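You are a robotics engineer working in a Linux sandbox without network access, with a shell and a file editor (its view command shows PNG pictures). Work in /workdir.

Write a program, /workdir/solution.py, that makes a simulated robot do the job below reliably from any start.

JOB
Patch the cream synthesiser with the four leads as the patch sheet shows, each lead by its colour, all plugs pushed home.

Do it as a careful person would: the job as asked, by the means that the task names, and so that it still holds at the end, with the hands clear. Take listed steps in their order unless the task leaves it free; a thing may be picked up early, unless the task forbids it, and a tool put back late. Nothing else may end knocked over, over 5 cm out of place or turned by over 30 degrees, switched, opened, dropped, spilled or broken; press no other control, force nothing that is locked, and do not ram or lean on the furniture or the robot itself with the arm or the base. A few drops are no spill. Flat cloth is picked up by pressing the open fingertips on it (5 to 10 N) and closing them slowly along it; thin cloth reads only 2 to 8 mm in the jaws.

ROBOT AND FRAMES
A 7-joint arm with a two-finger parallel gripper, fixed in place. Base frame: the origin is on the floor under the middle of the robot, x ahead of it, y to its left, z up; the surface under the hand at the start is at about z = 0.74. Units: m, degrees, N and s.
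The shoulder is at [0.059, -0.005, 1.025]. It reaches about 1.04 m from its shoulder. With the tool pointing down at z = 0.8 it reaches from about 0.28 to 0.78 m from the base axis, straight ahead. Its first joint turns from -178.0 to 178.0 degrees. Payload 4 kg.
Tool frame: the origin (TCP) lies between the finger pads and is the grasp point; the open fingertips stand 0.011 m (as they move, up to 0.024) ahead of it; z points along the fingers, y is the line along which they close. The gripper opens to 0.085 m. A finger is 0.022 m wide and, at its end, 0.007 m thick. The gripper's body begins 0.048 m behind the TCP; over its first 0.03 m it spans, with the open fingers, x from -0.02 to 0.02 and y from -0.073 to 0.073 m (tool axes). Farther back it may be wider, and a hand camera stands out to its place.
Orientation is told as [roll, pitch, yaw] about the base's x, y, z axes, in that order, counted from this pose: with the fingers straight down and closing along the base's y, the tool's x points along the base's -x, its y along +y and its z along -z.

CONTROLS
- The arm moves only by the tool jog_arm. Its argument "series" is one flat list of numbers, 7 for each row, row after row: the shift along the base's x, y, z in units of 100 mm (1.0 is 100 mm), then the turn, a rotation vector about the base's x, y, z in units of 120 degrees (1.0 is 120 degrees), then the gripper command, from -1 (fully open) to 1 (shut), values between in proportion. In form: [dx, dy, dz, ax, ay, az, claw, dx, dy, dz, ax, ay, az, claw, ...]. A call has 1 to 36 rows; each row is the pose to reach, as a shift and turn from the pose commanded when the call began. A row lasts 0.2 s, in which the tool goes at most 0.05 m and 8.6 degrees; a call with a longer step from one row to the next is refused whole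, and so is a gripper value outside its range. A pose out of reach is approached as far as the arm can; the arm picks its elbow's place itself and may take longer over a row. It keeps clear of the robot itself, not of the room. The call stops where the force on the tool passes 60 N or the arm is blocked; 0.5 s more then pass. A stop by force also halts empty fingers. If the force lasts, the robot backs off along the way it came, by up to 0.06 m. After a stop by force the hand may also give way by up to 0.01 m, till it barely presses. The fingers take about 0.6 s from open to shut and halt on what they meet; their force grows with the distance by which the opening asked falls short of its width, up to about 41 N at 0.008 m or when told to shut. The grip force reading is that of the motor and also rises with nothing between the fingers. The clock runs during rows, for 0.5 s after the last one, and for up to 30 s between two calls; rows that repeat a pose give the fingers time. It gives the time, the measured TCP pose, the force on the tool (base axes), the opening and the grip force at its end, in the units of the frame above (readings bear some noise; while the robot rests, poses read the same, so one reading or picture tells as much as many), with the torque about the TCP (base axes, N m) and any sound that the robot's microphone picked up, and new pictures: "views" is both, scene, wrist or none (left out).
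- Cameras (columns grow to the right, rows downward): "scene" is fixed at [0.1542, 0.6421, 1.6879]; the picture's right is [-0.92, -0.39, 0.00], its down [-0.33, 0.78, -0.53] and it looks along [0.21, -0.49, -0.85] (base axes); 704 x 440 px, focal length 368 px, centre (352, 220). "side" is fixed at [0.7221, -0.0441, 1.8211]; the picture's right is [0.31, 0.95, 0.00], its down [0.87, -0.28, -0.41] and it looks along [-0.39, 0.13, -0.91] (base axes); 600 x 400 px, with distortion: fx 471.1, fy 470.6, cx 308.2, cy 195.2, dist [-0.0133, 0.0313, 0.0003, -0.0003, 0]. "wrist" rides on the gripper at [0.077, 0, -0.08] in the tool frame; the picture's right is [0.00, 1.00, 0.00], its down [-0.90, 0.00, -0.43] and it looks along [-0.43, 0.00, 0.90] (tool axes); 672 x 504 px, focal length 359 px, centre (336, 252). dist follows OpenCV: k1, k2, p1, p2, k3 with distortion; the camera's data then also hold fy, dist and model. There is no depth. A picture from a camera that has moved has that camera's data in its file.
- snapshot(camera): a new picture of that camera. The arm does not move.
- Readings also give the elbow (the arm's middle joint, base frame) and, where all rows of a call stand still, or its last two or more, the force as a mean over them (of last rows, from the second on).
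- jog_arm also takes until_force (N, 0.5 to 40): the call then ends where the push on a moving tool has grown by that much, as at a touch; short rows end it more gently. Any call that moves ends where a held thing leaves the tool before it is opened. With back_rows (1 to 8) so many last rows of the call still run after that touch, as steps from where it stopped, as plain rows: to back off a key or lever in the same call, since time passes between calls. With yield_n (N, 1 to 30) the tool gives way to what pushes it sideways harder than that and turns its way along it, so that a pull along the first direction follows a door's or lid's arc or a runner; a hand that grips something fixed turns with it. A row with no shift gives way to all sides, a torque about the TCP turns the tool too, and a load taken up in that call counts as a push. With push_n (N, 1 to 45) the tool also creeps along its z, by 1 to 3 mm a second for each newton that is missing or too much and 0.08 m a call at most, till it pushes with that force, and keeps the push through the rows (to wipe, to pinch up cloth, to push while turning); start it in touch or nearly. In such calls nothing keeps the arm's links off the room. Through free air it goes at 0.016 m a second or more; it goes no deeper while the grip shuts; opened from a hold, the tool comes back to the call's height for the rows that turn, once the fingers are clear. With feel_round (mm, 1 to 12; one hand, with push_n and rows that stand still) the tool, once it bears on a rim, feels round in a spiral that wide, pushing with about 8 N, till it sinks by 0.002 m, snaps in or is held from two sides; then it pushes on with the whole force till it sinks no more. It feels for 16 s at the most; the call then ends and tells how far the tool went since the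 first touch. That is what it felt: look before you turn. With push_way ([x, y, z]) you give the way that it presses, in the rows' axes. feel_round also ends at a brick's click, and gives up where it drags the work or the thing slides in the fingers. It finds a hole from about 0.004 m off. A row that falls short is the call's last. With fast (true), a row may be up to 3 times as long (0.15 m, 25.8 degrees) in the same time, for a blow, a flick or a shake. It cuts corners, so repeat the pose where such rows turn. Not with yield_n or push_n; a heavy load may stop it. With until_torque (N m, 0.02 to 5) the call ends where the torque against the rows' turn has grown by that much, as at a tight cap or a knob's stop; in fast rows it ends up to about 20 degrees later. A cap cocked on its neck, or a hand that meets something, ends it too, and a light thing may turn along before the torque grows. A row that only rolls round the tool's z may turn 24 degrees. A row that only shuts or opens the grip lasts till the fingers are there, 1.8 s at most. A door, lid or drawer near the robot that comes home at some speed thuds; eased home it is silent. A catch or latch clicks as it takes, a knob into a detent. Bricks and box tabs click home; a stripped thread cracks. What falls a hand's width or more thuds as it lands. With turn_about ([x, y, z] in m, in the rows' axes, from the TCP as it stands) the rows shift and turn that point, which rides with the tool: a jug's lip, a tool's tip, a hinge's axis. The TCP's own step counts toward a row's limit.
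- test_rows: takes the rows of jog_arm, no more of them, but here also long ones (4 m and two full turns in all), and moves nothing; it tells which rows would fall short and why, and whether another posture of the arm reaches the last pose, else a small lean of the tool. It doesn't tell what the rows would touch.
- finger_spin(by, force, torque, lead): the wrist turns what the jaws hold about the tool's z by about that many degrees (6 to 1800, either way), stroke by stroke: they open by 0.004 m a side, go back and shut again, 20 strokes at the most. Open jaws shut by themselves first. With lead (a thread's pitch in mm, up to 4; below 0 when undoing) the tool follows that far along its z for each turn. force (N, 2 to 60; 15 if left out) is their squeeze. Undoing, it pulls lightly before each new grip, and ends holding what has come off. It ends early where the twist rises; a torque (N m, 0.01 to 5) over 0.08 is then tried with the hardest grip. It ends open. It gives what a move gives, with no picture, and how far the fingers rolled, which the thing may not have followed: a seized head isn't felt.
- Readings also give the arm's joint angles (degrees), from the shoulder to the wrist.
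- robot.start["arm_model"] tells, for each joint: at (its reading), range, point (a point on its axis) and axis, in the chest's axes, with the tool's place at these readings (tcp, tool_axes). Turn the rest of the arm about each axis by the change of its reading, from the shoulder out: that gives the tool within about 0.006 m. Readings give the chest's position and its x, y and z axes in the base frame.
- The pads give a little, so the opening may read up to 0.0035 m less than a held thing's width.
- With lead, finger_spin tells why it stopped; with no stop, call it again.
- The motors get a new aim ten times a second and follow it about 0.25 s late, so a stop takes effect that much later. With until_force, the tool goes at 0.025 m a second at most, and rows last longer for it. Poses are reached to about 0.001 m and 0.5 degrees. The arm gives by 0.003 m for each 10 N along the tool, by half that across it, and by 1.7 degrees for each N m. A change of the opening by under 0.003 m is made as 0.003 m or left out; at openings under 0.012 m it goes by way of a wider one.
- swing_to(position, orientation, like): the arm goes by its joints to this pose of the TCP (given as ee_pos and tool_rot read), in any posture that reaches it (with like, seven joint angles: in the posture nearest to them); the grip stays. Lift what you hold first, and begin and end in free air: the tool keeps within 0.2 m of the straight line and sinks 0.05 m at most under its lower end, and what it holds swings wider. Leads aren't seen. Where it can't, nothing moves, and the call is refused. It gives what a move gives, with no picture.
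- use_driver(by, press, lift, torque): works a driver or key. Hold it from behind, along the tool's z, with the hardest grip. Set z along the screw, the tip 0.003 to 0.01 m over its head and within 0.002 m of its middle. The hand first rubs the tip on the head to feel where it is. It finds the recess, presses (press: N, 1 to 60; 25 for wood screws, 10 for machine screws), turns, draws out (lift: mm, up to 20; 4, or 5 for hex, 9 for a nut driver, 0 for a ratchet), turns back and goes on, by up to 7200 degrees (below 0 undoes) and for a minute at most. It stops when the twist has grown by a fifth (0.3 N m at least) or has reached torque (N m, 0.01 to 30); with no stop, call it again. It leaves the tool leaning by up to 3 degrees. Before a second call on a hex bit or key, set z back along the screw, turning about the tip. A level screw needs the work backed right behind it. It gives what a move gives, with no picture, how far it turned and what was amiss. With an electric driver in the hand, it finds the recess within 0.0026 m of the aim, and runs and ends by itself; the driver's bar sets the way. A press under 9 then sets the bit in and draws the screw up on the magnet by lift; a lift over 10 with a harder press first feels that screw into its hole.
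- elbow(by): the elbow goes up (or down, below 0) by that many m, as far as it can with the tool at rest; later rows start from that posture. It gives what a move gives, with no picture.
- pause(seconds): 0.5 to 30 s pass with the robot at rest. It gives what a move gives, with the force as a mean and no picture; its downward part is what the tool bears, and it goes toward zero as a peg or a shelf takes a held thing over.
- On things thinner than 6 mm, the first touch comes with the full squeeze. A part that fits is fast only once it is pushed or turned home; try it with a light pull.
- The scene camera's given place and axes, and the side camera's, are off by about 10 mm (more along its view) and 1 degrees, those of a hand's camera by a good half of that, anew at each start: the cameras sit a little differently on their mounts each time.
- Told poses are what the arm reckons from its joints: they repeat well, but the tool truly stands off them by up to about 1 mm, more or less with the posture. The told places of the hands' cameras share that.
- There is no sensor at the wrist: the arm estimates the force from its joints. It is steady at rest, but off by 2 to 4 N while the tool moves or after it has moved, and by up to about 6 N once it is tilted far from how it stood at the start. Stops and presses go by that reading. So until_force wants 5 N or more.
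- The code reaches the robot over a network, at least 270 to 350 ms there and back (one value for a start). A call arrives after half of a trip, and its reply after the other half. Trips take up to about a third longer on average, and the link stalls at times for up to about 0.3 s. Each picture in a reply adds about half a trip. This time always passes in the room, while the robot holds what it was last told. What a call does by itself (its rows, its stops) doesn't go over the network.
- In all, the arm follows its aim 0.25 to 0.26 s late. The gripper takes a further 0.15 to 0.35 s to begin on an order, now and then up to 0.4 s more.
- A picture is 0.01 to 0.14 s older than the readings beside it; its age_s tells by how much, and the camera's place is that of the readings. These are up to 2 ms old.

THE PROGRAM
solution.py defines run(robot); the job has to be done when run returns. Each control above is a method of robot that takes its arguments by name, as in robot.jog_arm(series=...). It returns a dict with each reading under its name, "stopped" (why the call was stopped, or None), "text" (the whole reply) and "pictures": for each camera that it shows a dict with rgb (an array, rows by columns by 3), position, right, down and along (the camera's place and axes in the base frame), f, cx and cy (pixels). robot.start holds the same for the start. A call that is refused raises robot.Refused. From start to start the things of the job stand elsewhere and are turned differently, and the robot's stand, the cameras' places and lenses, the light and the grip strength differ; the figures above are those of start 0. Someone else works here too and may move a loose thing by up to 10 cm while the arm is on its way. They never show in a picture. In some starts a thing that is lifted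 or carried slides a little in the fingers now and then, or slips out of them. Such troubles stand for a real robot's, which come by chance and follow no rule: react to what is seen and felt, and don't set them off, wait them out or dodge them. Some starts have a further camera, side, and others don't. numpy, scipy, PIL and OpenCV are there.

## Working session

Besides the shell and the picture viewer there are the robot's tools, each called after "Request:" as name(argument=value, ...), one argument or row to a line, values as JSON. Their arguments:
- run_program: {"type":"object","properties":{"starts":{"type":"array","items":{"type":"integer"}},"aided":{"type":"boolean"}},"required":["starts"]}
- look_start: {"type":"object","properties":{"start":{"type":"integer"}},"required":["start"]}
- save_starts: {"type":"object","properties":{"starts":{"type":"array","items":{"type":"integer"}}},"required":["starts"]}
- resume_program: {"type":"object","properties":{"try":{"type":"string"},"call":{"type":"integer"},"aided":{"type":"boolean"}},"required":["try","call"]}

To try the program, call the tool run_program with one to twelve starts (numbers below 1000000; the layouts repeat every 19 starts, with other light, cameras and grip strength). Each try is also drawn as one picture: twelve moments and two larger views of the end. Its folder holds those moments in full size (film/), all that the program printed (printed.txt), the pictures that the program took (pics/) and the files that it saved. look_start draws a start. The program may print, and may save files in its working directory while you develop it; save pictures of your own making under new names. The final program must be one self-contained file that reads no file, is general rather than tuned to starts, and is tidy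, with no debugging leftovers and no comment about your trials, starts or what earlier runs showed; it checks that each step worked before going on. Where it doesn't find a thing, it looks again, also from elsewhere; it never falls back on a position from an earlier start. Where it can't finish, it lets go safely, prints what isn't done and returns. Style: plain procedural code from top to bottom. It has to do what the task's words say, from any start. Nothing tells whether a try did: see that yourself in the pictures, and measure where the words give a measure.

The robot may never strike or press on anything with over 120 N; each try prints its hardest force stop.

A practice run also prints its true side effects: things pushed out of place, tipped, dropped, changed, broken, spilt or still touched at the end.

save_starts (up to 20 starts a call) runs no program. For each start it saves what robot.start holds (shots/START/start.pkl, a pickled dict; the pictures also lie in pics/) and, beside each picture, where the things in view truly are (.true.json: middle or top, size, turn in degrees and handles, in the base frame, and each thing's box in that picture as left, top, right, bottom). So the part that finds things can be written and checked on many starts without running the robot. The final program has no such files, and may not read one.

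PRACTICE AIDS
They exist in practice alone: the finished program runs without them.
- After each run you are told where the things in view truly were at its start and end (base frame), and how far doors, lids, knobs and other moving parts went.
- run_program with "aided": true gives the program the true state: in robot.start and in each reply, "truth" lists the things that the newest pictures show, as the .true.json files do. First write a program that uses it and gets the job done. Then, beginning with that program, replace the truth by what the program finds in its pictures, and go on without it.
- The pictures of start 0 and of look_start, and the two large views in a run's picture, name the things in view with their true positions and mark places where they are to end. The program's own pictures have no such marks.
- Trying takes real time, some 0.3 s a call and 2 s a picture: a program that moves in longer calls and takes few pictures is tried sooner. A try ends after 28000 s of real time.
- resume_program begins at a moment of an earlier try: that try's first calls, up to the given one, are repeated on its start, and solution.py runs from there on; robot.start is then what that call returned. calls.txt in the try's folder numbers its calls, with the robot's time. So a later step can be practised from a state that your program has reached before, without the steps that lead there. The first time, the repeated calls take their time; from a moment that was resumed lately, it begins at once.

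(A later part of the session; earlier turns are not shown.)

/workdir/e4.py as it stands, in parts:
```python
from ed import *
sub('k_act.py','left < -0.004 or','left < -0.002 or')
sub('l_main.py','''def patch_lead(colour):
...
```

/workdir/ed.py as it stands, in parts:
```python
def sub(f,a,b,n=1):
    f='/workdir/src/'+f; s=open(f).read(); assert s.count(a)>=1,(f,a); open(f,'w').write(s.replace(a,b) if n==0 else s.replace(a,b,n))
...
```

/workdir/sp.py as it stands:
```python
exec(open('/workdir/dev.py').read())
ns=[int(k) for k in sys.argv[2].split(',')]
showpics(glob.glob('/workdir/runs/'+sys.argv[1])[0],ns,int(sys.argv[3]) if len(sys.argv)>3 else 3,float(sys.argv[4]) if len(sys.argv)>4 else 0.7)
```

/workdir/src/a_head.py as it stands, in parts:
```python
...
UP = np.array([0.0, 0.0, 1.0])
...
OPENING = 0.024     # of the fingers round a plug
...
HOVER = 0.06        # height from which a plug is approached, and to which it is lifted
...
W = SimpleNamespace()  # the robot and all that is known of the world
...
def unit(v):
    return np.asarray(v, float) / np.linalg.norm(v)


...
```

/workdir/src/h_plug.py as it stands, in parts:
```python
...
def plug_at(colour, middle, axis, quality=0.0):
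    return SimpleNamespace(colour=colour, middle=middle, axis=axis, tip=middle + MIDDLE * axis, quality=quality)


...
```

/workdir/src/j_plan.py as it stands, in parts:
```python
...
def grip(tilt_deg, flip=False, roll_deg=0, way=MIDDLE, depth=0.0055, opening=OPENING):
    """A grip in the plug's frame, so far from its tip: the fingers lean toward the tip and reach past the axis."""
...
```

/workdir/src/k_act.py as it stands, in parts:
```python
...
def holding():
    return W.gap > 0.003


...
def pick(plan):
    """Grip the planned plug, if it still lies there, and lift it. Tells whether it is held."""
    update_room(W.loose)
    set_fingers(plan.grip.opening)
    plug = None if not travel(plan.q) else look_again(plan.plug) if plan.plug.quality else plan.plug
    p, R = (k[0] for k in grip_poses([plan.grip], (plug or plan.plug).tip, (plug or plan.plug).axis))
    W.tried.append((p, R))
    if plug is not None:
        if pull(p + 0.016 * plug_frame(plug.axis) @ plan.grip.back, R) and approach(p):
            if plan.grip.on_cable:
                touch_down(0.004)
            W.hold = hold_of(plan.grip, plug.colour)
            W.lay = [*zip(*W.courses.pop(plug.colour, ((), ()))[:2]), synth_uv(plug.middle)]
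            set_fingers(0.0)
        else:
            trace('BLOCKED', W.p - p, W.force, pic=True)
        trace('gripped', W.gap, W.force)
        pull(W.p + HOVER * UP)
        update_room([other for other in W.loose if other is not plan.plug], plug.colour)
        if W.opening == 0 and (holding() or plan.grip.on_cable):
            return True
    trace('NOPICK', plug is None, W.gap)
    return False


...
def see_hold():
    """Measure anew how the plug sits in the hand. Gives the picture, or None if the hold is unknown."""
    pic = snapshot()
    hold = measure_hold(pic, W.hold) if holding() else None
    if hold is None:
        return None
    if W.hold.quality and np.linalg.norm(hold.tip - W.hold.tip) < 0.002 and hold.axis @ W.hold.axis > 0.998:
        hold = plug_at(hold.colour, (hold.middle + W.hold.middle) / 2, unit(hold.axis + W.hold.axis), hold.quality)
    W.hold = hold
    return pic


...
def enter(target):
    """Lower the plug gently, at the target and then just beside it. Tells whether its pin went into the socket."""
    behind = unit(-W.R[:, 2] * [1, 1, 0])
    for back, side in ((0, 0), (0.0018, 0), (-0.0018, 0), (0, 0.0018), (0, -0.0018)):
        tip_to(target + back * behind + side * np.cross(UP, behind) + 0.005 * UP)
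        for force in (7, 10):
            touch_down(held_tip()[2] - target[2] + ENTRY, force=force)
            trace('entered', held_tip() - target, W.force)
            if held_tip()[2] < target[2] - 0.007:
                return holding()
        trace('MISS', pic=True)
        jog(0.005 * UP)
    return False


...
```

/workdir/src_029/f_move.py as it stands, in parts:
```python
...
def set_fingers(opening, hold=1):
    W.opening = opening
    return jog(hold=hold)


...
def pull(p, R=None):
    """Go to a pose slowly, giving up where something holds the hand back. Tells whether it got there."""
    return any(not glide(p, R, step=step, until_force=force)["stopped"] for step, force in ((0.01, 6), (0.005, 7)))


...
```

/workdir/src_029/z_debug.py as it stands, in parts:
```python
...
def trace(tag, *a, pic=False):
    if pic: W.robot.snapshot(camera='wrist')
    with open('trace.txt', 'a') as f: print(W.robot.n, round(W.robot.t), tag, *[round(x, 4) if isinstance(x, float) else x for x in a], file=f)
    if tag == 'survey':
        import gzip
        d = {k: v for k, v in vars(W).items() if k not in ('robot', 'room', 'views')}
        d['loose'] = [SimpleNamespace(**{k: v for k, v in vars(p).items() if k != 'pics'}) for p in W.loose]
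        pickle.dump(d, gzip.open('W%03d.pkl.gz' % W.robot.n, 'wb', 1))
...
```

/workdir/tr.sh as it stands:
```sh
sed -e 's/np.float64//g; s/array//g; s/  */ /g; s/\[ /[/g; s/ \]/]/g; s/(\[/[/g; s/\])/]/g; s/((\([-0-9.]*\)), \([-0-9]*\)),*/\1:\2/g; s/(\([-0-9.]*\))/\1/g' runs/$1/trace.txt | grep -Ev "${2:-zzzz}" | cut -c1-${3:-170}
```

View /workdir/v/a.png

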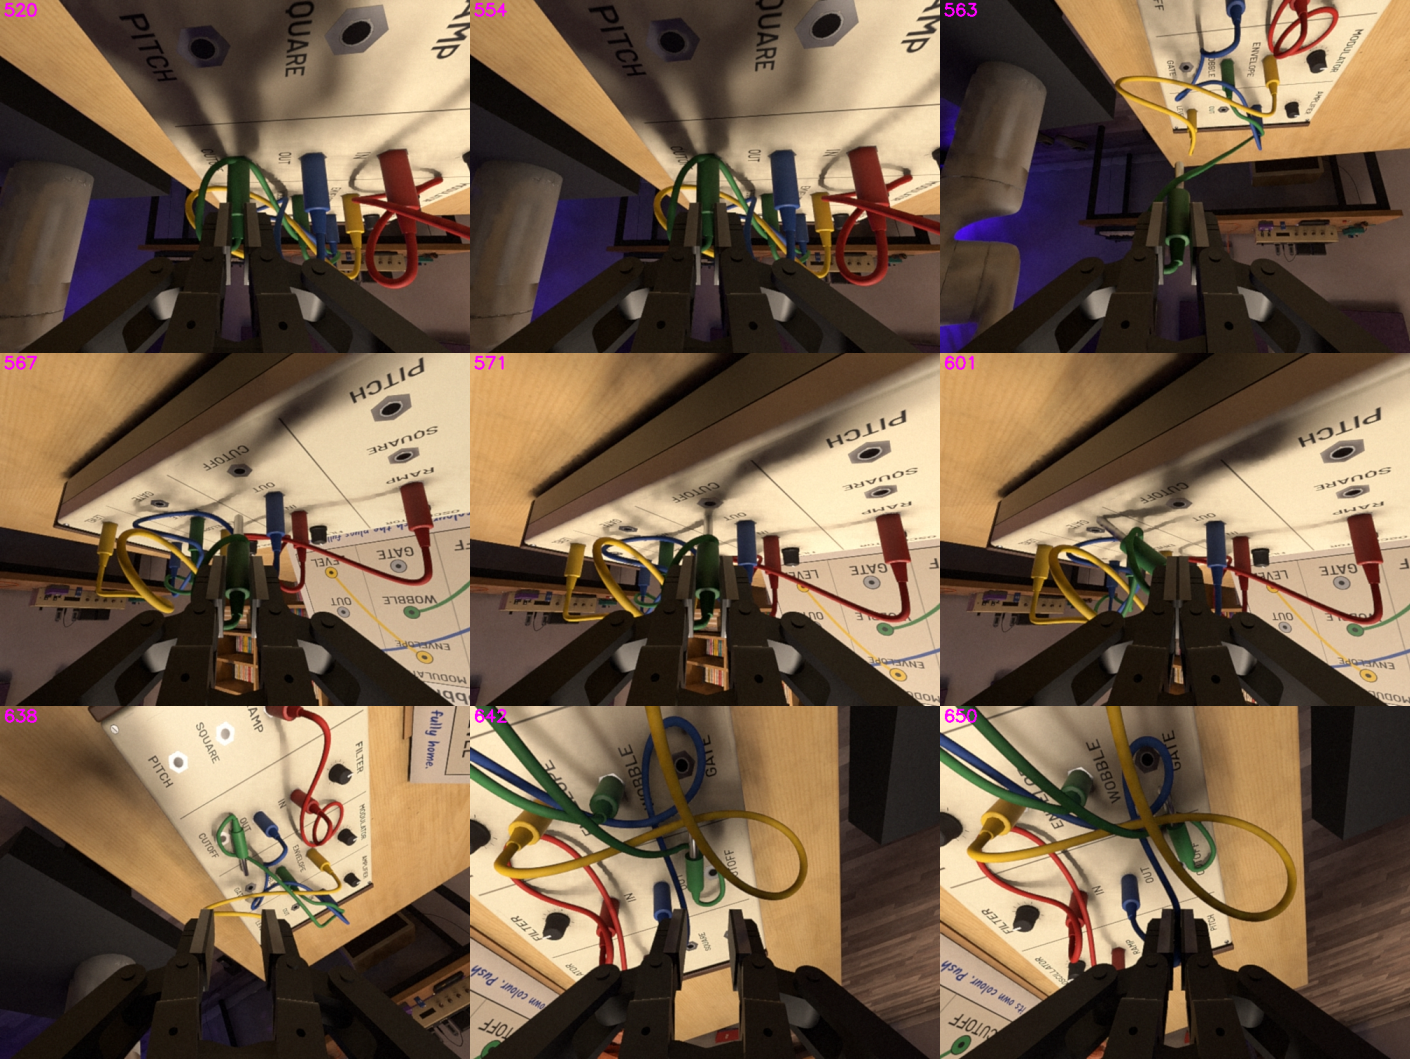

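```bash
cd /workdir; cat > e5.py <<'E'
from ed import *
sub('k_act.py','''    if W.hold.quality and np.linalg.norm(hold.tip - W.hold.tip) < 0.002 and hold.axis @ W.hold.axis > 0.998:
        hold = plug_at(hold.colour, (hold.middle + W.hold.middle) / 2, unit(hold.axis + W.hold.axis), hold.quality)
    W.hold = hold
    return pic''','''    if W.hold.quality and np.linalg.norm(hold.tip - W.hold.tip) < 0.002 and hold.axis @ W.hold.axis > 0.998:
        W.hold = plug_at(hold.colour, (hold.middle + W.hold.middle) / 2, unit(hold.axis + W.hold.axis), hold.quality)
    elif hold.quality > 0.6 or W.hold.quality < 0.55:  # a cable across the plug can mislead a poor fit
        W.hold = hold
    return pic''')
sub('k_act.py','''        trace('gripped', W.gap, W.force)
        pull(W.p + HOVER * UP)
''','''        trace('gripped', W.gap, W.force)
        gripped = W.gap
        pull(W.p + HOVER * UP)
''')
sub('k_act.py','''        if W.opening == 0 and (holding() or plan.grip.on_cable):
            return True
''','''        if W.opening == 0 and (plan.grip.on_cable or holding() and W.gap > gripped - 0.005):
            return True
        set_fingers(OPENING)
''')
E
python3 e5.py; sh build.sh; sh tr.sh 029_start54 'holes|offset|again|lifted|TEXT None : snap|known|swept|wires|corner|gripped|carried True|leant' 130 | grep -B6 -A1 -E "MISS|NOSLID" | head -40;  sh tr.sh 029_start50 'holes|offset|again|lifted|TEXT None : snap|known|swept|wires|corner|carried True|leant' 130 | grep -B4 -E "NOLEAN|GIVEUP"
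```

```text
2059 solution.py
338 808 hold 0.7812 [0.0224 0.0001 0.0654] 53.4663
338 808 aim [-0.0005 -0. 0.016] 0.6666
340 813 entered [0.0004 0.0013 -0.0132] [-2.3 0.4 3.9]
344 820 pushed True [7.9:6 4.5:6 1.5:5] [0.0005 0.0013 -0.0307] [-2.2 -1.5 11.7]
369 873 survey green [([0.548 , -0.0567, 0.7467], [-0.18, -0.98, -0.01], 0.78)]
369 873 plan 3.2268 (-15, False, 0, 0.046) 0.024 True (1, 2) [-20. 40. -4. 95. -17. 48. -72.]
389 925 NOSLID
406 965 survey green [([0.5906, -0.0868, 0.747], [0.16, -0.99, -0.01], 0.81)]
--
434 1040 hold 0.6469 [0.0187 0.0003 0.0592] 59.0517
434 1040 aim [-0.0004 -0.0015 0.0171] 1.1358
436 1043 hold 0.6495 [0.018 0.0007 0.0595] 58.4331
436 1043 aim [-0.0001 -0.0008 0.0155] 0.4277
438 1048 entered [0.0024 -0.0032 -0.0002] [3.7 -2.8 2.8]
439 1049 entered [0.0026 -0.0038 0.0003] [3.2 -2.2 1.3]
440 1049 MISS
443 1054 entered [0.002 -0.0023 -0.0008] [3.3 -3.4 3.7]
444 1056 entered [0.0026 -0.0032 -0.0006] [3. -3.1 0.7]
445 1056 MISS
448 1061 entered [0.0015 -0.0036 -0.0007] [4.7 -3.2 2.4]
449 1063 entered [0.0021 -0.0035 -0.0011] [4.1 -2.7 3.1]
450 1063 MISS
453 1068 entered [0.0016 -0.0028 -0.0013] [4.3 -1.5 3.9]
454 1070 entered [0.0022 -0.0034 -0.0007] [3.6 -1.8 3.1]
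455 1070 MISS
458 1075 entered [0.0038 -0.0029 -0.0006] [2.3 -2.6 0.9]
459 1076 entered [0.0037 -0.0031 -0.0004] [3.2 -2.3 1.9]
460 1076 MISS
463 1079 hold 0.6453 [0.0181 0.0002 0.0589] 57.8831
39 84 survey red [([0.4671, 0.5719, 0.748], [-0.98, -0.19, -0.], 0.92), ([0.4746, 0.5326, 0.7478], [-0.98, -0.19, 0.], 0.91)]
39 84 plan 3.254 (0, False, 0, 0.046) 0.024 True (0, 0) [51. 63. -2. 43. 1. 75. 138.]
47 122 gripped 0.014 [1. 0.8 0.8]
57 145 NOLEAN [0.38 0.6199 0.7602] 0.014
--
158 368 slid [0.0065 0.0032 -0.0036] [True True True] 0
160 371 slid [0.0072 0.0035 0.0002] [True True True] 0
162 374 slid [0.0093 0.0058 -0.] [True True True] 0
166 382 hold 0.5144 [0.047 -0.0112 0.051] 24.6949
167 382 GIVEUP 0.0145
```

```bash
cd /workdir; sh tr.sh 029_start54 'again|lifted|TEXT None : snap|known|swept|wires' 130 | awk '$1>=425 && $1<=437 || $1>=463 && $1<480'; python3 sp.py 029_start54 389,436,440,463 3 0.7; cp v/a.png v/b.png; python3 sp.py 029_start50 45,162,166 3 0.7; python3 -c "
import cv2,numpy as np
a,b=cv2.imread('/workdir/v/b.png'),cv2.imread('/workdir/v/a.png'); a[a.shape[0]//2:,470:]=b[:,470:] ; cv2.imwrite('/workdir/v/a.png',a)"
```

```text
426 1017 leant 0.0135 [2.1 0.4 0.2] [0. -0.0003 -0.0002]
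428 1021 hold 0.7826 [0.0192 0.0009 0.058] 55.8358
432 1037 hold 0.6519 [0.0187 0.0005 0.0592] 58.167
432 1037 holes 5 True
432 1037 offset [0.0007 -0.0001 0.] 5
432 1037 aim [0.0017 -0.0025 0.0546] 1.6126
434 1040 hold 0.6469 [0.0187 0.0003 0.0592] 59.0517
434 1040 holes 5 True
434 1040 offset [0.0006 0.0003 0.] 5
434 1040 aim [-0.0004 -0.0015 0.0171] 1.1358
436 1043 hold 0.6495 [0.018 0.0007 0.0595] 58.4331
436 1043 holes 5 True
436 1043 offset [0.0007 0.0003 0.] 5
436 1043 aim [-0.0001 -0.0008 0.0155] 0.4277
463 1079 hold 0.6453 [0.0181 0.0002 0.0589] 57.8831
463 1079 holes 5 True
463 1079 offset [0.0006 0. 0.] 5
463 1079 aim [0. -0.0005 0.016] 2.8619
465 1082 hold 0.6356 [0.0178 0.0005 0.0587] 58.3755
465 1082 holes 5 True
465 1082 offset [0.0007 -0.0006 0.] 5
465 1082 aim [-0.0006 0.0014 0.017] 0.1374
467 1086 entered [0.0024 -0.0011 -0.0009] [3.9 -2.8 2.2]
468 1088 entered [0.0014 -0.0004 -0.0099] [1.7 -3.8 9.7]
477 1103 pushed False [12.8:15 11.0:18 9.4:22 5.2:18 4.1:22 1.8:23 -0.2:26 -1.1:29 -1.4:35] [0.0009 0.0002 -0.0324] [-5.6 -4.4 44.
```

View /workdir/v/a.png

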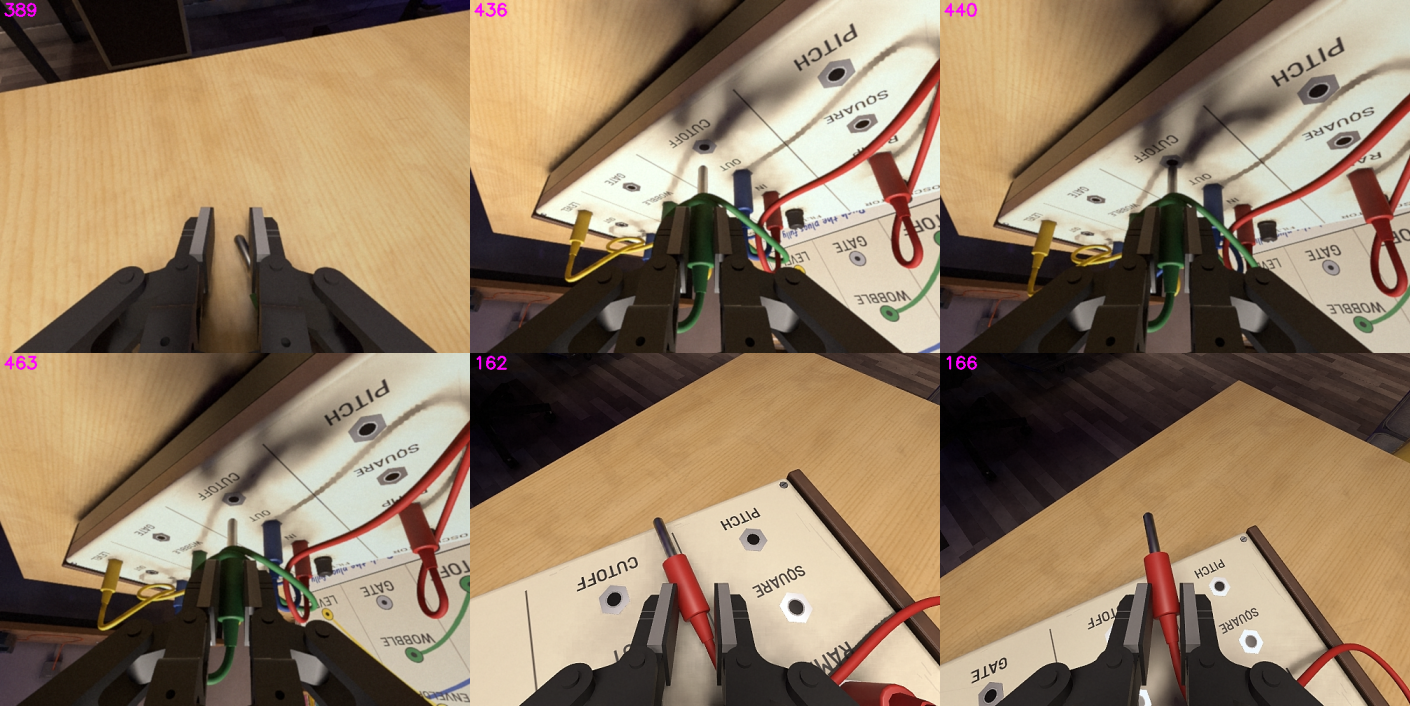

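```bash
cd /workdir; cat > e6.py <<'E'
from ed import *
sub('k_act.py','''    for back, side in ((0, 0), (0.0018, 0), (-0.0018, 0), (0, 0.0018), (0, -0.0018)):
''','''    for back, side in 0.0018 * np.array([(0, 0), (1, 0), (-1, 0), (0, 1), (0, -1), (2, 0), (-2, 0)]):
''')
E
python3 e6.py; sh build.sh; rm -rf src_033; cp -r src src_033; python3 -m pyflakes solution.py 2>&1 | head
```

```text
2059 solution.py
python3.13: No module named pyflakes
```

Request:
run_program(
  starts=[58,59,60,61,62,65,66,67,68,72,73,74],
  aided=true,
)

```text
start 58: the program ran to its end; ended at 1140 s after 480 calls; force stops 0; side effects: none; picture: runs/033_start58/film.png
truly, at the start (base frame, m): red patch lead middle [0.615, 0.487, 0.744]; red patch plug middle [0.482, 0.477, 0.747], turned 91.0 degrees; red patch plug middle [0.485, 0.517, 0.747], turned -100.0 degrees; blue patch lead middle [0.61, -0.014, 0.744]; blue patch plug middle [0.503, -0.093, 0.747], turned 124.0 degrees; blue patch plug middle [0.484, -0.058, 0.747], turned -68.0 degrees; yellow patch lead middle [0.539, -0.144, 0.744]; yellow patch plug middle [0.407, -0.163, 0.747], turned 96.0 degrees; yellow patch plug middle [0.407, -0.123, 0.747], turned -96.0 degrees; green patch lead middle [0.582, -0.255, 0.744]; green patch plug middle [0.449, -0.248, 0.747], turned 85.0 degrees; green patch plug middle [0.457, -0.209, 0.747], turned -108.0 degrees; patch synthesiser middle [0.538, 0.231, 0.77], turned -82.0 degrees; patch synthesiser filter knob middle [0.596, 0.281, 0.807], turned to 135.0 degrees (shut 0.0, open 270.0); patch synthesiser oscillator knob middle [0.585, 0.365, 0.807], turned to 135.0 degrees (shut 0.0, open 270.0); patch synthesiser modulator knob middle [0.608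, 0.197, 0.807], turned to 135.0 degrees (shut 0.0, open 270.0)
truly, at the end (base frame, m): red patch lead middle [0.6, 0.327, 0.837]; red patch plug middle [0.551, 0.275, 0.805], turned 135.0 degrees; red patch plug middle [0.54, 0.359, 0.805], turned -64.0 degrees; blue patch lead middle [0.519, 0.201, 0.826]; blue patch plug middle [0.573, 0.107, 0.805], turned 110.0 degrees; blue patch plug middle [0.507, 0.269, 0.805], turned -40.0 degrees; yellow patch lead middle [0.484, 0.203, 0.872]; yellow patch plug middle [0.562, 0.191, 0.805], turned 118.0 degrees; yellow patch plug middle [0.486, 0.095, 0.805], turned 111.0 degrees; green patch lead middle [0.452, 0.222, 0.832]; green patch plug middle [0.518, 0.185, 0.805], turned 115.0 degrees; green patch plug middle [0.464, 0.263, 0.805], turned -137.0 degrees
truly, parts that move: patch synthesiser filter knob turns from 0 (shut) to 270 (open) degrees: 135 at the start, 135 to 135 on the way, 135 at the end; patch synthesiser oscillator knob turns from 0 (shut) to 270 (open) degrees: 135 at the start, 135 to 135 on the way, 135 at the end; patch synthesiser modulator knob turns from 0 (shut) to 270 (open) degrees: 135 at the start, 135 to 135 on the way, 135 at the end; patch synthesiser amplifier knob turns from 0 (shut) to 270 (open) degrees: 135 at the start, 135 to 135 on the way, 135 at the end
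All four leads are patched.

start 59: the program ran to its end; ended at 1024 s after 455 calls; force stops 0; side effects: none; picture: runs/033_start59/film.png
truly, at the start (base frame, m): red patch lead middle [0.464, 0.458, 0.744]; red patch plug middle [0.333, 0.483, 0.747], turned 76.0 degrees; red patch plug middle [0.347, 0.521, 0.747], turned -115.0 degrees; blue patch lead middle [0.511, -0.132, 0.744]; blue patch plug middle [0.38, -0.157, 0.747], turned 99.0 degrees; blue patch plug middle [0.379, -0.117, 0.747], turned -94.0 degrees; yellow patch lead middle [0.496, -0.207, 0.744]; yellow patch plug middle [0.364, -0.23, 0.747], turned 110.0 degrees; yellow patch plug middle [0.364, -0.19, 0.747], turned -122.0 degrees; green patch lead middle [0.52, -0.279, 0.744]; green patch plug middle [0.39, -0.308, 0.747], turned 104.0 degrees; green patch plug middle [0.386, -0.268, 0.747], turned -90.0 degrees
truly, at the end (base frame, m): red patch lead middle [0.438, 0.177, 0.84]; red patch plug middle [0.435, 0.279, 0.805], turned -61.0 degrees; red patch plug middle [0.457, 0.198, 0.805], turned -168.0 degrees; blue patch lead middle [0.414, 0.124, 0.828]; blue patch plug middle [0.415, 0.186, 0.805], turned -118.0 degrees; blue patch plug middle [0.502, 0.034, 0.805], turned 90.0 degrees; yellow patch lead middle [0.401, 0.102, 0.842]; yellow patch plug middle [0.48, 0.115, 0.805], turned -88.0 degrees; yellow patch plug middle [0.417, 0.01, 0.805], turned 105.0 degrees; green patch lead middle [0.375, 0.18, 0.835]; green patch plug middle [0.372, 0.174, 0.805], turned -64.0 degrees; green patch plug middle [0.437, 0.104, 0.805], turned 101.0 degrees
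truly, parts that move: patch synthesiser amplifier knob turns from 0 (shut) to 270 (open) degrees: 135 at the start, 135 to 135 on the way, 135 at the end; patch synthesiser modulator knob turns from 0 (shut) to 270 (open) degrees: 135 at the start, 135 to 135 on the way, 135 at the end; patch synthesiser filter knob turns from 0 (shut) to 270 (open) degrees: 135 at the start, 135 to 135 on the way, 135 at the end; patch synthesiser oscillator knob turns from 0 (shut) to 270 (open) degrees: 135 at the start, 135 to 135 on the way, 135 at the end
All four leads are patched.

start 60: the program ran to its end; ended at 1084 s after 461 calls; force stops 0; side effects: none; picture: runs/033_start60/film.png
truly, at the start (base frame, m): red patch lead middle [0.599, 0.576, 0.744]; red patch plug middle [0.48, 0.516, 0.747], turned 114.0 degrees; red patch plug middle [0.467, 0.554, 0.747], turned -78.0 degrees; blue patch lead middle [0.526, -0.066, 0.744]; blue patch plug middle [0.394, -0.086, 0.747], turned 96.0 degrees; blue patch plug middle [0.394, -0.046, 0.747], turned -96.0 degrees; yellow patch lead middle [0.547, -0.147, 0.744]; yellow patch plug middle [0.416, -0.173, 0.747], turned 99.0 degrees; yellow patch plug middle [0.414, -0.133, 0.747], turned -93.0 degrees; green patch lead middle [0.502, -0.236, 0.744]; green patch plug middle [0.37, -0.259, 0.747], turned 98.0 degrees; green patch plug middle [0.369, -0.219, 0.747], turned -95.0 degrees; patch synthesiser amplifier knob middle [0.568, 0.091, 0.807], turned to 135.0 degrees (shut 0.0, open 270.0); patch synthesiser modulator knob middle [0.541, 0.171, 0.807], turned to 135.0 degrees (shut 0.0, open 270.0); patch synthesiser middle [0.467, 0.191, 0.77], turned -71.0 degrees; patch synthesiser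 filter knob middle [0.514, 0.252, 0.807], turned to 135.0 degrees (shut 0.0, open 270.0)
truly, at the end (base frame, m): red patch lead middle [0.455, 0.217, 0.832]; red patch plug middle [0.471, 0.237, 0.805], turned 61.0 degrees; red patch plug middle [0.443, 0.318, 0.805], turned -52.0 degrees; blue patch lead middle [0.477, 0.131, 0.824]; blue patch plug middle [0.525, 0.076, 0.805], turned 118.0 degrees; blue patch plug middle [0.429, 0.223, 0.805], turned -47.0 degrees; yellow patch lead middle [0.422, 0.155, 0.846]; yellow patch plug middle [0.497, 0.157, 0.805], turned 165.0 degrees; yellow patch plug middle [0.441, 0.048, 0.805], turned 118.0 degrees; green patch lead middle [0.38, 0.143, 0.822]; green patch plug middle [0.387, 0.209, 0.805], turned -12.0 degrees; green patch plug middle [0.456, 0.143, 0.805], turned 135.0 degrees
truly, parts that move: patch synthesiser amplifier knob turns from 0 (shut) to 270 (open) degrees: 135 at the start, 135 to 135 on the way, 135 at the end; patch synthesiser modulator knob turns from 0 (shut) to 270 (open) degrees: 135 at the start, 135 to 135 on the way, 135 at the end; patch synthesiser filter knob turns from 0 (shut) to 270 (open) degrees: 135 at the start, 135 to 135 on the way, 135 at the end; patch synthesiser oscillator knob turns from 0 (shut) to 270 (open) degrees: 135 at the start, 135 to 135 on the way, 135 at the end
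All four leads are patched.

start 61: the program ran to its end; ended at 1114 s after 499 calls; force stops 0; side effects: none; picture: runs/033_start61/film.png
truly, at the start (base frame, m): red patch lead middle [0.589, 0.421, 0.744]; red patch plug middle [0.46, 0.454, 0.747], turned 73.0 degrees; red patch plug middle [0.476, 0.491, 0.747], turned -119.0 degrees; blue patch lead middle [0.546, -0.139, 0.744]; blue patch plug middle [0.414, -0.162, 0.747], turned 102.0 degrees; blue patch plug middle [0.414, -0.122, 0.747], turned -96.0 degrees; yellow patch lead middle [0.547, -0.21, 0.744]; yellow patch plug middle [0.414, -0.23, 0.747], turned 126.0 degrees; yellow patch plug middle [0.414, -0.19, 0.747], turned -111.0 degrees; green patch lead middle [0.546, -0.281, 0.744]; green patch plug middle [0.414, -0.298, 0.747], turned 98.0 degrees; green patch plug middle [0.414, -0.258, 0.747], turned -101.0 degrees; patch synthesiser filter knob middle [0.585, 0.131, 0.807], turned to 135.0 degrees (shut 0.0, open 270.0); patch synthesiser middle [0.511, 0.11, 0.77], turned -108.0 degrees; patch synthesiser modulator knob middle [0.559, 0.05, 0.807], turned to 135.0 degrees (shut 0.0, open 270.0); patch synthesiser oscillator knob middle [0.611, 0.212, 0.807], turned to 135.0 degrees (shut 0.0, open 270.0)
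truly, at the end (base frame, m): red patch lead middle [0.513, 0.13, 0.84]; red patch plug middle [0.567, 0.226, 0.805], turned -77.0 degrees; red patch plug middle [0.541, 0.145, 0.805], turned -163.0 degrees; blue patch lead middle [0.443, 0.091, 0.839]; blue patch plug middle [0.499, 0.158, 0.805], turned 179.0 degrees; blue patch plug middle [0.49, -0.017, 0.805], turned 71.0 degrees; yellow patch lead middle [0.431, 0.103, 0.877]; yellow patch plug middle [0.515, 0.064, 0.805], turned 161.0 degrees; yellow patch plug middle [0.406, 0.01, 0.805], turned 105.0 degrees; green patch lead middle [0.436, 0.103, 0.916]; green patch plug middle [0.457, 0.171, 0.805], turned 11.0 degrees; green patch plug middle [0.474, 0.077, 0.805], turned -45.0 degrees
truly, parts that move: patch synthesiser filter knob turns from 0 (shut) to 270 (open) degrees: 135 at the start, 135 to 135 on the way, 135 at the end; patch synthesiser modulator knob turns from 0 (shut) to 270 (open) degrees: 135 at the start, 135 to 135 on the way, 135 at the end; patch synthesiser oscillator knob turns from 0 (shut) to 270 (open) degrees: 135 at the start, 135 to 135 on the way, 135 at the end; patch synthesiser amplifier knob turns from 0 (shut) to 270 (open) degrees: 135 at the start, 135 to 135 on the way, 135 at the end
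All four leads are patched.

start 62: the program ran to its end; ended at 1062 s after 438 calls; force stops 0; side effects: none; picture: runs/033_start62/film.png
truly, at the start (base frame, m): red patch lead middle [0.435, 0.594, 0.744]; red patch plug middle [0.318, 0.53, 0.747], turned 116.0 degrees; red patch plug middle [0.304, 0.568, 0.747], turned -75.0 degrees; blue patch lead middle [0.547, -0.069, 0.743]; blue patch plug middle [0.414, -0.067, 0.747], turned -121.0 degrees; blue patch plug middle [0.421, -0.028, 0.747], turned -120.0 degrees; yellow patch lead middle [0.428, -0.028, 0.745]; yellow patch plug middle [0.293, -0.033, 0.747], turned 81.0 degrees; yellow patch plug middle [0.3, 0.007, 0.747], turned 81.0 degrees; green patch lead middle [0.473, -0.127, 0.746]; green patch plug middle [0.362, -0.201, 0.747], turned -72.0 degrees; green patch plug middle [0.344, -0.165, 0.747], turned -65.0 degrees; patch synthesiser amplifier knob middle [0.479, 0.111, 0.807], turned to 135.0 degrees (shut 0.0, open 270.0)
truly, at the end (base frame, m): red patch lead middle [0.435, 0.285, 0.826]; red patch plug middle [0.45, 0.284, 0.805], turned 43.0 degrees; red patch plug middle [0.458, 0.369, 0.805], turned -61.0 degrees; blue patch lead middle [0.383, 0.233, 0.859]; blue patch plug middle [0.433, 0.115, 0.805], turned 104.0 degrees; blue patch plug middle [0.406, 0.289, 0.805], turned 48.0 degrees; yellow patch lead middle [0.397, 0.218, 0.846]; yellow patch plug middle [0.346, 0.124, 0.805], turned 145.0 degrees; yellow patch plug middle [0.442, 0.2, 0.805], turned -157.0 degrees; green patch lead middle [0.335, 0.244, 0.912]; green patch plug middle [0.398, 0.204, 0.805], turned 82.0 degrees; green patch plug middle [0.362, 0.293, 0.805], turned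 109.0 degrees
truly, parts that move: patch synthesiser amplifier knob turns from 0 (shut) to 270 (open) degrees: 135 at the start, 135 to 135 on the way, 135 at the end; patch synthesiser filter knob turns from 0 (shut) to 270 (open) degrees: 135 at the start, 135 to 135 on the way, 135 at the end; patch synthesiser modulator knob turns from 0 (shut) to 270 (open) degrees: 135 at the start, 135 to 135 on the way, 135 at the end; patch synthesiser oscillator knob turns from 0 (shut) to 270 (open) degrees: 135 at the start, 135 to 135 on the way, 135 at the end
All four leads are patched.

start 65: the program ran to its end; ended at 1734 s after 757 calls; force stops 0; side effects: none; picture: runs/033_start65/film.png
truly, at the start (base frame, m): red patch lead middle [0.619, 0.661, 0.744]; red patch plug middle [0.518, 0.574, 0.747], turned 128.0 degrees; red patch plug middle [0.496, 0.608, 0.747], turned -63.0 degrees; blue patch lead middle [0.629, -0.078, 0.744]; blue patch plug middle [0.499, -0.046, 0.747], turned -121.0 degrees; blue patch plug middle [0.515, -0.009, 0.747], turned -120.0 degrees; yellow patch lead middle [0.539, -0.11, 0.745]; yellow patch plug middle [0.406, -0.118, 0.747], turned 87.0 degrees; yellow patch plug middle [0.409, -0.078, 0.747], turned 88.0 degrees; green patch lead middle [0.628, -0.176, 0.744]; green patch plug middle [0.498, -0.205, 0.747], turned 103.0 degrees; green patch plug middle [0.495, -0.166, 0.747], turned 99.0 degrees; patch synthesiser amplifier knob middle [0.587, 0.1, 0.807], turned to 135.0 degrees (shut 0.0, open 270.0); patch synthesiser modulator knob middle [0.591, 0.185, 0.807], turned to 135.0 degrees (shut 0.0, open 270.0); patch synthesiser middle [0.53, 0.231, 0.77], turned -93.0 degrees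; patch synthesiser filter knob middle [0.596, 0.27, 0.807], turned to 135.0 degrees (shut 0.0, open 270.0)
truly, at the end (base frame, m): red patch lead middle [0.537, 0.331, 0.828]; red patch plug middle [0.55, 0.264, 0.805], turned 123.0 degrees; red patch plug middle [0.556, 0.349, 0.805], turned -59.0 degrees; blue patch lead middle [0.514, 0.161, 0.902]; blue patch plug middle [0.507, 0.267, 0.806], turned 171.0 degrees; blue patch plug middle [0.539, 0.095, 0.806], turned -81.0 degrees; yellow patch lead middle [0.517, 0.109, 0.878]; yellow patch plug middle [0.545, 0.18, 0.805], turned 85.0 degrees; yellow patch plug middle [0.452, 0.1, 0.805], turned 104.0 degrees; green patch lead middle [0.463, 0.186, 0.839]; green patch plug middle [0.501, 0.182, 0.805], turned 92.0 degrees; green patch plug middle [0.462, 0.27, 0.805], turned 110.0 degrees
truly, parts that move: patch synthesiser amplifier knob turns from 0 (shut) to 270 (open) degrees: 135 at the start, 135 to 135 on the way, 135 at the end; patch synthesiser modulator knob turns from 0 (shut) to 270 (open) degrees: 135 at the start, 135 to 135 on the way, 135 at the end; patch synthesiser filter knob turns from 0 (shut) to 270 (open) degrees: 135 at the start, 135 to 135 on the way, 135 at the end; patch synthesiser oscillator knob turns from 0 (shut) to 270 (open) degrees: 135 at the start, 135 to 135 on the way, 135 at the end
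All four leads are patched.

start 66: the program ran to its end; ended at 1227 s after 531 calls; force stops 0; side effects: none; picture: runs/033_start66/film.png
truly, at the start (base frame, m): red patch lead middle [0.538, 0.442, 0.744]; red patch plug middle [0.406, 0.427, 0.747], turned 93.0 degrees; red patch plug middle [0.407, 0.468, 0.747], turned -98.0 degrees; blue patch lead middle [0.465, -0.139, 0.744]; blue patch plug middle [0.333, -0.154, 0.747], turned 97.0 degrees; blue patch plug middle [0.334, -0.114, 0.747], turned -98.0 degrees; yellow patch lead middle [0.453, -0.216, 0.744]; yellow patch plug middle [0.32, -0.227, 0.747], turned 93.0 degrees; yellow patch plug middle [0.323, -0.187, 0.747], turned -105.0 degrees; green patch lead middle [0.446, -0.307, 0.744]; green patch plug middle [0.313, -0.305, 0.747], turned 91.0 degrees; green patch plug middle [0.32, -0.266, 0.747], turned -106.0 degrees; patch synthesiser modulator knob middle [0.508, 0.055, 0.807], turned to 135.0 degrees (shut 0.0, open 270.0); patch synthesiser filter knob middle [0.514, 0.139, 0.807], turned to 135.0 degrees (shut 0.0, open 270.0); patch synthesiser amplifier knob middle [0.503, -0.03, 0.807], turned to 135.0 degrees (shut 0.0, open 270.0); patch synthesiser middle [0.447, 0.101, 0.77], turned -94.0 degrees
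truly, at the end (base frame, m): red patch lead middle [0.448, 0.153, 0.831]; red patch plug middle [0.468, 0.142, 0.805], turned 46.0 degrees; red patch plug middle [0.474, 0.227, 0.805], turned -55.0 degrees; blue patch lead middle [0.446, 0.071, 0.843]; blue patch plug middle [0.457, -0.027, 0.805], turned 80.0 degrees; blue patch plug middle [0.424, 0.145, 0.805], turned 121.0 degrees; yellow patch lead middle [0.384, 0.055, 0.83]; yellow patch plug middle [0.369, -0.021, 0.805], turned 108.0 degrees; yellow patch plug middle [0.463, 0.058, 0.805], turned 49.0 degrees; green patch lead middle [0.423, 0.107, 0.846]; green patch plug middle [0.419, 0.061, 0.805], turned 86.0 degrees; green patch plug middle [0.38, 0.148, 0.805], turned 41.0 degrees
truly, parts that move: patch synthesiser modulator knob turns from 0 (shut) to 270 (open) degrees: 135 at the start, 135 to 135 on the way, 135 at the end; patch synthesiser filter knob turns from 0 (shut) to 270 (open) degrees: 135 at the start, 135 to 135 on the way, 135 at the end; patch synthesiser amplifier knob turns from 0 (shut) to 270 (open) degrees: 135 at the start, 135 to 135 on the way, 135 at the end; patch synthesiser oscillator knob turns from 0 (shut) to 270 (open) degrees: 135 at the start, 135 to 135 on the way, 135 at the end
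All four leads are patched.

start 67: the program ran to its end; ended at 1571 s after 652 calls; force stops 0; side effects: none; picture: runs/033_start67/film.png
truly, at the start (base frame, m): red patch lead middle [0.448, 0.562, 0.744]; red patch plug middle [0.318, 0.532, 0.747], turned 100.0 degrees; red patch plug middle [0.315, 0.572, 0.747], turned -91.0 degrees; blue patch lead middle [0.49, -0.004, 0.744]; blue patch plug middle [0.361, -0.036, 0.747], turned 102.0 degrees; blue patch plug middle [0.357, 0.004, 0.747], turned -90.0 degrees; yellow patch lead middle [0.439, -0.088, 0.744]; yellow patch plug middle [0.307, -0.109, 0.747], turned 97.0 degrees; yellow patch plug middle [0.307, -0.069, 0.747], turned -96.0 degrees; green patch lead middle [0.448, -0.203, 0.744]; green patch plug middle [0.314, -0.206, 0.747], turned 90.0 degrees; green patch plug middle [0.32, -0.166, 0.747], turned -104.0 degrees; patch synthesiser modulator knob middle [0.487, 0.185, 0.807], turned to 135.0 degrees (shut 0.0, open 270.0); patch synthesiser amplifier knob middle [0.492, 0.1, 0.807], turned to 135.0 degrees (shut 0.0, open 270.0); patch synthesiser filter knob middle [0.483, 0.27, 0.807], turned to 135.0 degrees (shut 0.0, open 270.0); patch synthesiser middle [0.421, 0.224, 0.77], turned -87.0 degrees
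truly, at the end (base frame, m): red patch lead middle [0.354, 0.244, 0.842]; red patch plug middle [0.387, 0.23, 0.805], turned -80.0 degrees; red patch plug middle [0.42, 0.308, 0.805], turned -64.0 degrees; blue patch lead middle [0.296, 0.144, 0.844]; blue patch plug middle [0.32, 0.074, 0.806], turned 80.0 degrees; blue patch plug middle [0.346, 0.247, 0.805], turned 152.0 degrees; yellow patch lead middle [0.288, 0.174, 0.832]; yellow patch plug middle [0.239, 0.109, 0.805], turned 98.0 degrees; yellow patch plug middle [0.353, 0.152, 0.805], turned 28.0 degrees; green patch lead middle [0.303, 0.16, 0.847]; green patch plug middle [0.313, 0.169, 0.805], turned 77.0 degrees; green patch plug middle [0.306, 0.265, 0.805], turned -78.0 degrees
truly, parts that move: patch synthesiser modulator knob turns from 0 (shut) to 270 (open) degrees: 135 at the start, 135 to 135 on the way, 135 at the end; patch synthesiser amplifier knob turns from 0 (shut) to 270 (open) degrees: 135 at the start, 135 to 135 on the way, 135 at the end; patch synthesiser filter knob turns from 0 (shut) to 270 (open) degrees: 135 at the start, 135 to 135 on the way, 135 at the end; patch synthesiser oscillator knob turns from 0 (shut) to 270 (open) degrees: 135 at the start, 135 to 135 on the way, 135 at the end
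All four leads are patched.

start 68: the program ran to its end; ended at 1126 s after 527 calls; force stops 0; side effects: none; picture: runs/033_start68/film.png
truly, at the start (base frame, m): red patch lead middle [0.529, 0.524, 0.744]; red patch plug middle [0.414, 0.457, 0.747], turned 117.0 degrees; red patch plug middle [0.399, 0.495, 0.747], turned -74.0 degrees; blue patch lead middle [0.524, -0.079, 0.744]; blue patch plug middle [0.408, -0.143, 0.747], turned -165.0 degrees; blue patch plug middle [0.394, -0.106, 0.747], turned -76.0 degrees; yellow patch lead middle [0.43, -0.194, 0.744]; yellow patch plug middle [0.296, -0.188, 0.747], turned 86.0 degrees; yellow patch plug middle [0.304, -0.148, 0.747], turned -158.0 degrees; green patch lead middle [0.522, -0.29, 0.744]; green patch plug middle [0.389, -0.294, 0.747], turned 90.0 degrees; green patch plug middle [0.394, -0.254, 0.747], turned -104.0 degrees; patch synthesiser amplifier knob middle [0.516, 0.051, 0.807], turned to 135.0 degrees (shut 0.0, open 270.0); patch synthesiser modulator knob middle [0.491, 0.132, 0.807], turned to 135.0 degrees (shut 0.0, open 270.0); patch synthesiser middle [0.417, 0.154, 0.77], turned -73.0 degrees; patch synthesiser filter knob middle [0.466, 0.213, 0.807], turned to 135.0 degrees (shut 0.0, open 270.0)
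truly, at the end (base frame, m): red patch lead middle [0.385, 0.185, 0.842]; red patch plug middle [0.421, 0.198, 0.805], turned -41.0 degrees; red patch plug middle [0.397, 0.279, 0.805], turned -53.0 degrees; blue patch lead middle [0.422, 0.102, 0.836]; blue patch plug middle [0.47, 0.035, 0.805], turned 101.0 degrees; blue patch plug middle [0.379, 0.186, 0.805], turned -168.0 degrees; yellow patch lead middle [0.379, 0.098, 0.845]; yellow patch plug middle [0.446, 0.117, 0.805], turned -33.0 degrees; yellow patch plug middle [0.385, 0.01, 0.805], turned 105.0 degrees; green patch lead middle [0.347, 0.185, 0.835]; green patch plug middle [0.337, 0.173, 0.805], turned -89.0 degrees; green patch plug middle [0.403, 0.104, 0.805], turned 142.0 degrees
truly, parts that move: patch synthesiser amplifier knob turns from 0 (shut) to 270 (open) degrees: 135 at the start, 135 to 135 on the way, 135 at the end; patch synthesiser modulator knob turns from 0 (shut) to 270 (open) degrees: 135 at the start, 135 to 135 on the way, 135 at the end; patch synthesiser filter knob turns from 0 (shut) to 270 (open) degrees: 135 at the start, 135 to 135 on the way, 135 at the end; patch synthesiser oscillator knob turns from 0 (shut) to 270 (open) degrees: 135 at the start, 135 to 135 on the way, 135 at the end
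All four leads are patched.

start 72: the program ran to its end; ended at 987 s after 435 calls; force stops 0; side effects: none; picture: runs/033_start72/film.png
truly, at the start (base frame, m): red patch lead middle [0.574, 0.421, 0.744]; red patch plug middle [0.444, 0.395, 0.747], turned 99.0 degrees; red patch plug middle [0.442, 0.435, 0.747], turned -93.0 degrees; blue patch lead middle [0.565, -0.211, 0.744]; blue patch plug middle [0.432, -0.194, 0.747], turned -110.0 degrees; blue patch plug middle [0.444, -0.156, 0.747], turned -122.0 degrees; yellow patch lead middle [0.546, -0.263, 0.745]; yellow patch plug middle [0.414, -0.28, 0.747], turned 99.0 degrees; yellow patch plug middle [0.414, -0.24, 0.747], turned -156.0 degrees; green patch lead middle [0.523, -0.339, 0.744]; green patch plug middle [0.39, -0.35, 0.747], turned 93.0 degrees; green patch plug middle [0.393, -0.31, 0.747], turned -100.0 degrees; patch synthesiser amplifier knob middle [0.556, -0.046, 0.807], turned to 135.0 degrees (shut 0.0, open 270.0); patch synthesiser modulator knob middle [0.576, 0.036, 0.807], turned to 135.0 degrees (shut 0.0, open 270.0); patch synthesiser middle [0.523, 0.092, 0.77], turned -103.0 degrees; patch synthesiser filter knob middle [0.595, 0.119, 0.807], turned to 135.0 degrees (shut 0.0, open 270.0)
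truly, at the end (base frame, m): red patch lead middle [0.548, 0.197, 0.826]; red patch plug middle [0.551, 0.13, 0.805], turned 107.0 degrees; red patch plug middle [0.57, 0.212, 0.805], turned -68.0 degrees; blue patch lead middle [0.552, 0.042, 0.848]; blue patch plug middle [0.508, 0.14, 0.805], turned -135.0 degrees; blue patch plug middle [0.511, -0.036, 0.805], turned 105.0 degrees; yellow patch lead middle [0.522, 0.0, 0.856]; yellow patch plug middle [0.426, -0.016, 0.805], turned 109.0 degrees; yellow patch plug middle [0.531, 0.047, 0.805], turned -33.0 degrees; green patch lead middle [0.526, 0.148, 0.847]; green patch plug middle [0.465, 0.15, 0.805], turned 145.0 degrees; green patch plug middle [0.488, 0.057, 0.805], turned 70.0 degrees
truly, parts that move: patch synthesiser amplifier knob turns from 0 (shut) to 270 (open) degrees: 135 at the start, 135 to 135 on the way, 135 at the end; patch synthesiser modulator knob turns from 0 (shut) to 270 (open) degrees: 135 at the start, 135 to 135 on the way, 135 at the end; patch synthesiser filter knob turns from 0 (shut) to 270 (open) degrees: 135 at the start, 135 to 135 on the way, 135 at the end; patch synthesiser oscillator knob turns from 0 (shut) to 270 (open) degrees: 135 at the start, 135 to 135 on the way, 135 at the end
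All four leads are patched.

start 73: the program ran to its end; ended at 1165 s after 523 calls; force stops 0; side effects: none; picture: runs/033_start73/film.png
truly, at the start (base frame, m): red patch lead middle [0.507, 0.55, 0.744]; red patch plug middle [0.393, 0.482, 0.747], turned 118.0 degrees; red patch plug middle [0.377, 0.519, 0.747], turned -73.0 degrees; blue patch lead middle [0.481, -0.095, 0.744]; blue patch plug middle [0.349, -0.11, 0.747], turned 120.0 degrees; blue patch plug middle [0.351, -0.07, 0.747], turned -99.0 degrees; yellow patch lead middle [0.496, -0.156, 0.747]; yellow patch plug middle [0.364, -0.18, 0.747], turned 92.0 degrees; yellow patch plug middle [0.364, -0.14, 0.747], turned 106.0 degrees; green patch lead middle [0.563, -0.209, 0.744]; green patch plug middle [0.439, -0.256, 0.747], turned 117.0 degrees; green patch plug middle [0.429, -0.218, 0.747], turned 108.0 degrees; patch synthesiser amplifier knob middle [0.523, 0.025, 0.807], turned to 135.0 degrees (shut 0.0, open 270.0); patch synthesiser modulator knob middle [0.548, 0.107, 0.807], turned to 135.0 degrees (shut 0.0, open 270.0); patch synthesiser filter knob middle [0.573, 0.188, 0.807], turned to 135.0 degrees (shut 0.0, open 270.0); patch synthesiser middle [0.499, 0.166, 0.77], turned -107.0 degrees
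truly, at the end (base frame, m): red patch lead middle [0.518, 0.281, 0.839]; red patch plug middle [0.529, 0.201, 0.805], turned -93.0 degrees; red patch plug middle [0.554, 0.283, 0.806], turned -74.0 degrees; blue patch lead middle [0.428, 0.131, 0.836]; blue patch plug middle [0.487, 0.214, 0.805], turned -22.0 degrees; blue patch plug middle [0.479, 0.039, 0.805], turned 98.0 degrees; yellow patch lead middle [0.45, 0.07, 0.842]; yellow patch plug middle [0.395, 0.065, 0.805], turned 101.0 degrees; yellow patch plug middle [0.504, 0.12, 0.805], turned 9.0 degrees; green patch lead middle [0.425, 0.211, 0.835]; green patch plug middle [0.445, 0.227, 0.805], turned -29.0 degrees; green patch plug middle [0.462, 0.133, 0.805], turned 71.0 degrees
truly, parts that move: patch synthesiser amplifier knob turns from 0 (shut) to 270 (open) degrees: 135 at the start, 135 to 135 on the way, 135 at the end; patch synthesiser modulator knob turns from 0 (shut) to 270 (open) degrees: 135 at the start, 135 to 135 on the way, 135 at the end; patch synthesiser filter knob turns from 0 (shut) to 270 (open) degrees: 135 at the start, 135 to 135 on the way, 135 at the end; patch synthesiser oscillator knob turns from 0 (shut) to 270 (open) degrees: 135 at the start, 135 to 135 on the way, 135 at the end
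All four leads are patched.

start 74: the program ran to its end; ended at 1210 s after 503 calls; force stops 0; side effects: none; picture: runs/033_start74/film.png
truly, at the start (base frame, m): red patch lead middle [0.476, 0.434, 0.744]; red patch plug middle [0.351, 0.479, 0.747], turned 67.0 degrees; red patch plug middle [0.37, 0.515, 0.747], turned -124.0 degrees; blue patch lead middle [0.43, -0.153, 0.746]; blue patch plug middle [0.296, -0.155, 0.747], turned 82.0 degrees; blue patch plug middle [0.304, -0.115, 0.747], turned -138.0 degrees; yellow patch lead middle [0.522, -0.206, 0.745]; yellow patch plug middle [0.39, -0.229, 0.747], turned -98.0 degrees; yellow patch plug middle [0.39, -0.189, 0.747], turned 94.0 degrees; green patch lead middle [0.464, -0.267, 0.744]; green patch plug middle [0.339, -0.309, 0.747], turned -153.0 degrees; green patch plug middle [0.33, -0.27, 0.747], turned 107.0 degrees; patch synthesiser modulator knob middle [0.497, 0.072, 0.807], turned to 135.0 degrees (shut 0.0, open 270.0); patch synthesiser amplifier knob middle [0.489, -0.012, 0.807], turned to 135.0 degrees (shut 0.0, open 270.0); patch synthesiser filter knob middle [0.506, 0.157, 0.807], turned to 135.0 degrees (shut 0.0, open 270.0); patch synthesiser middle [0.438, 0.121, 0.77], turned -96.0 degrees
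truly, at the end (base frame, m): red patch lead middle [0.501, 0.164, 0.836]; red patch plug middle [0.46, 0.162, 0.805], turned -75.0 degrees; red patch plug middle [0.469, 0.246, 0.805], turned -62.0 degrees; blue patch lead middle [0.448, 0.101, 0.839]; blue patch plug middle [0.443, -0.007, 0.805], turned 108.0 degrees; blue patch plug middle [0.416, 0.166, 0.805], turned 143.0 degrees; yellow patch lead middle [0.448, 0.031, 0.827]; yellow patch plug middle [0.356, 0.001, 0.805], turned 143.0 degrees; yellow patch plug middle [0.451, 0.077, 0.805], turned 108.0 degrees; green patch lead middle [0.34, 0.15, 0.832]; green patch plug middle [0.373, 0.171, 0.805], turned -94.0 degrees; green patch plug middle [0.408, 0.082, 0.805], turned 106.0 degrees
truly, parts that move: patch synthesiser modulator knob turns from 0 (shut) to 270 (open) degrees: 135 at the start, 135 to 135 on the way, 135 at the end; patch synthesiser amplifier knob turns from 0 (shut) to 270 (open) degrees: 135 at the start, 135 to 135 on the way, 135 at the end; patch synthesiser filter knob turns from 0 (shut) to 270 (open) degrees: 135 at the start, 135 to 135 on the way, 135 at the end; patch synthesiser oscillator knob turns from 0 (shut) to 270 (open) degrees: 135 at the start, 135 to 135 on the way, 135 at the end
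All four leads are patched.
```

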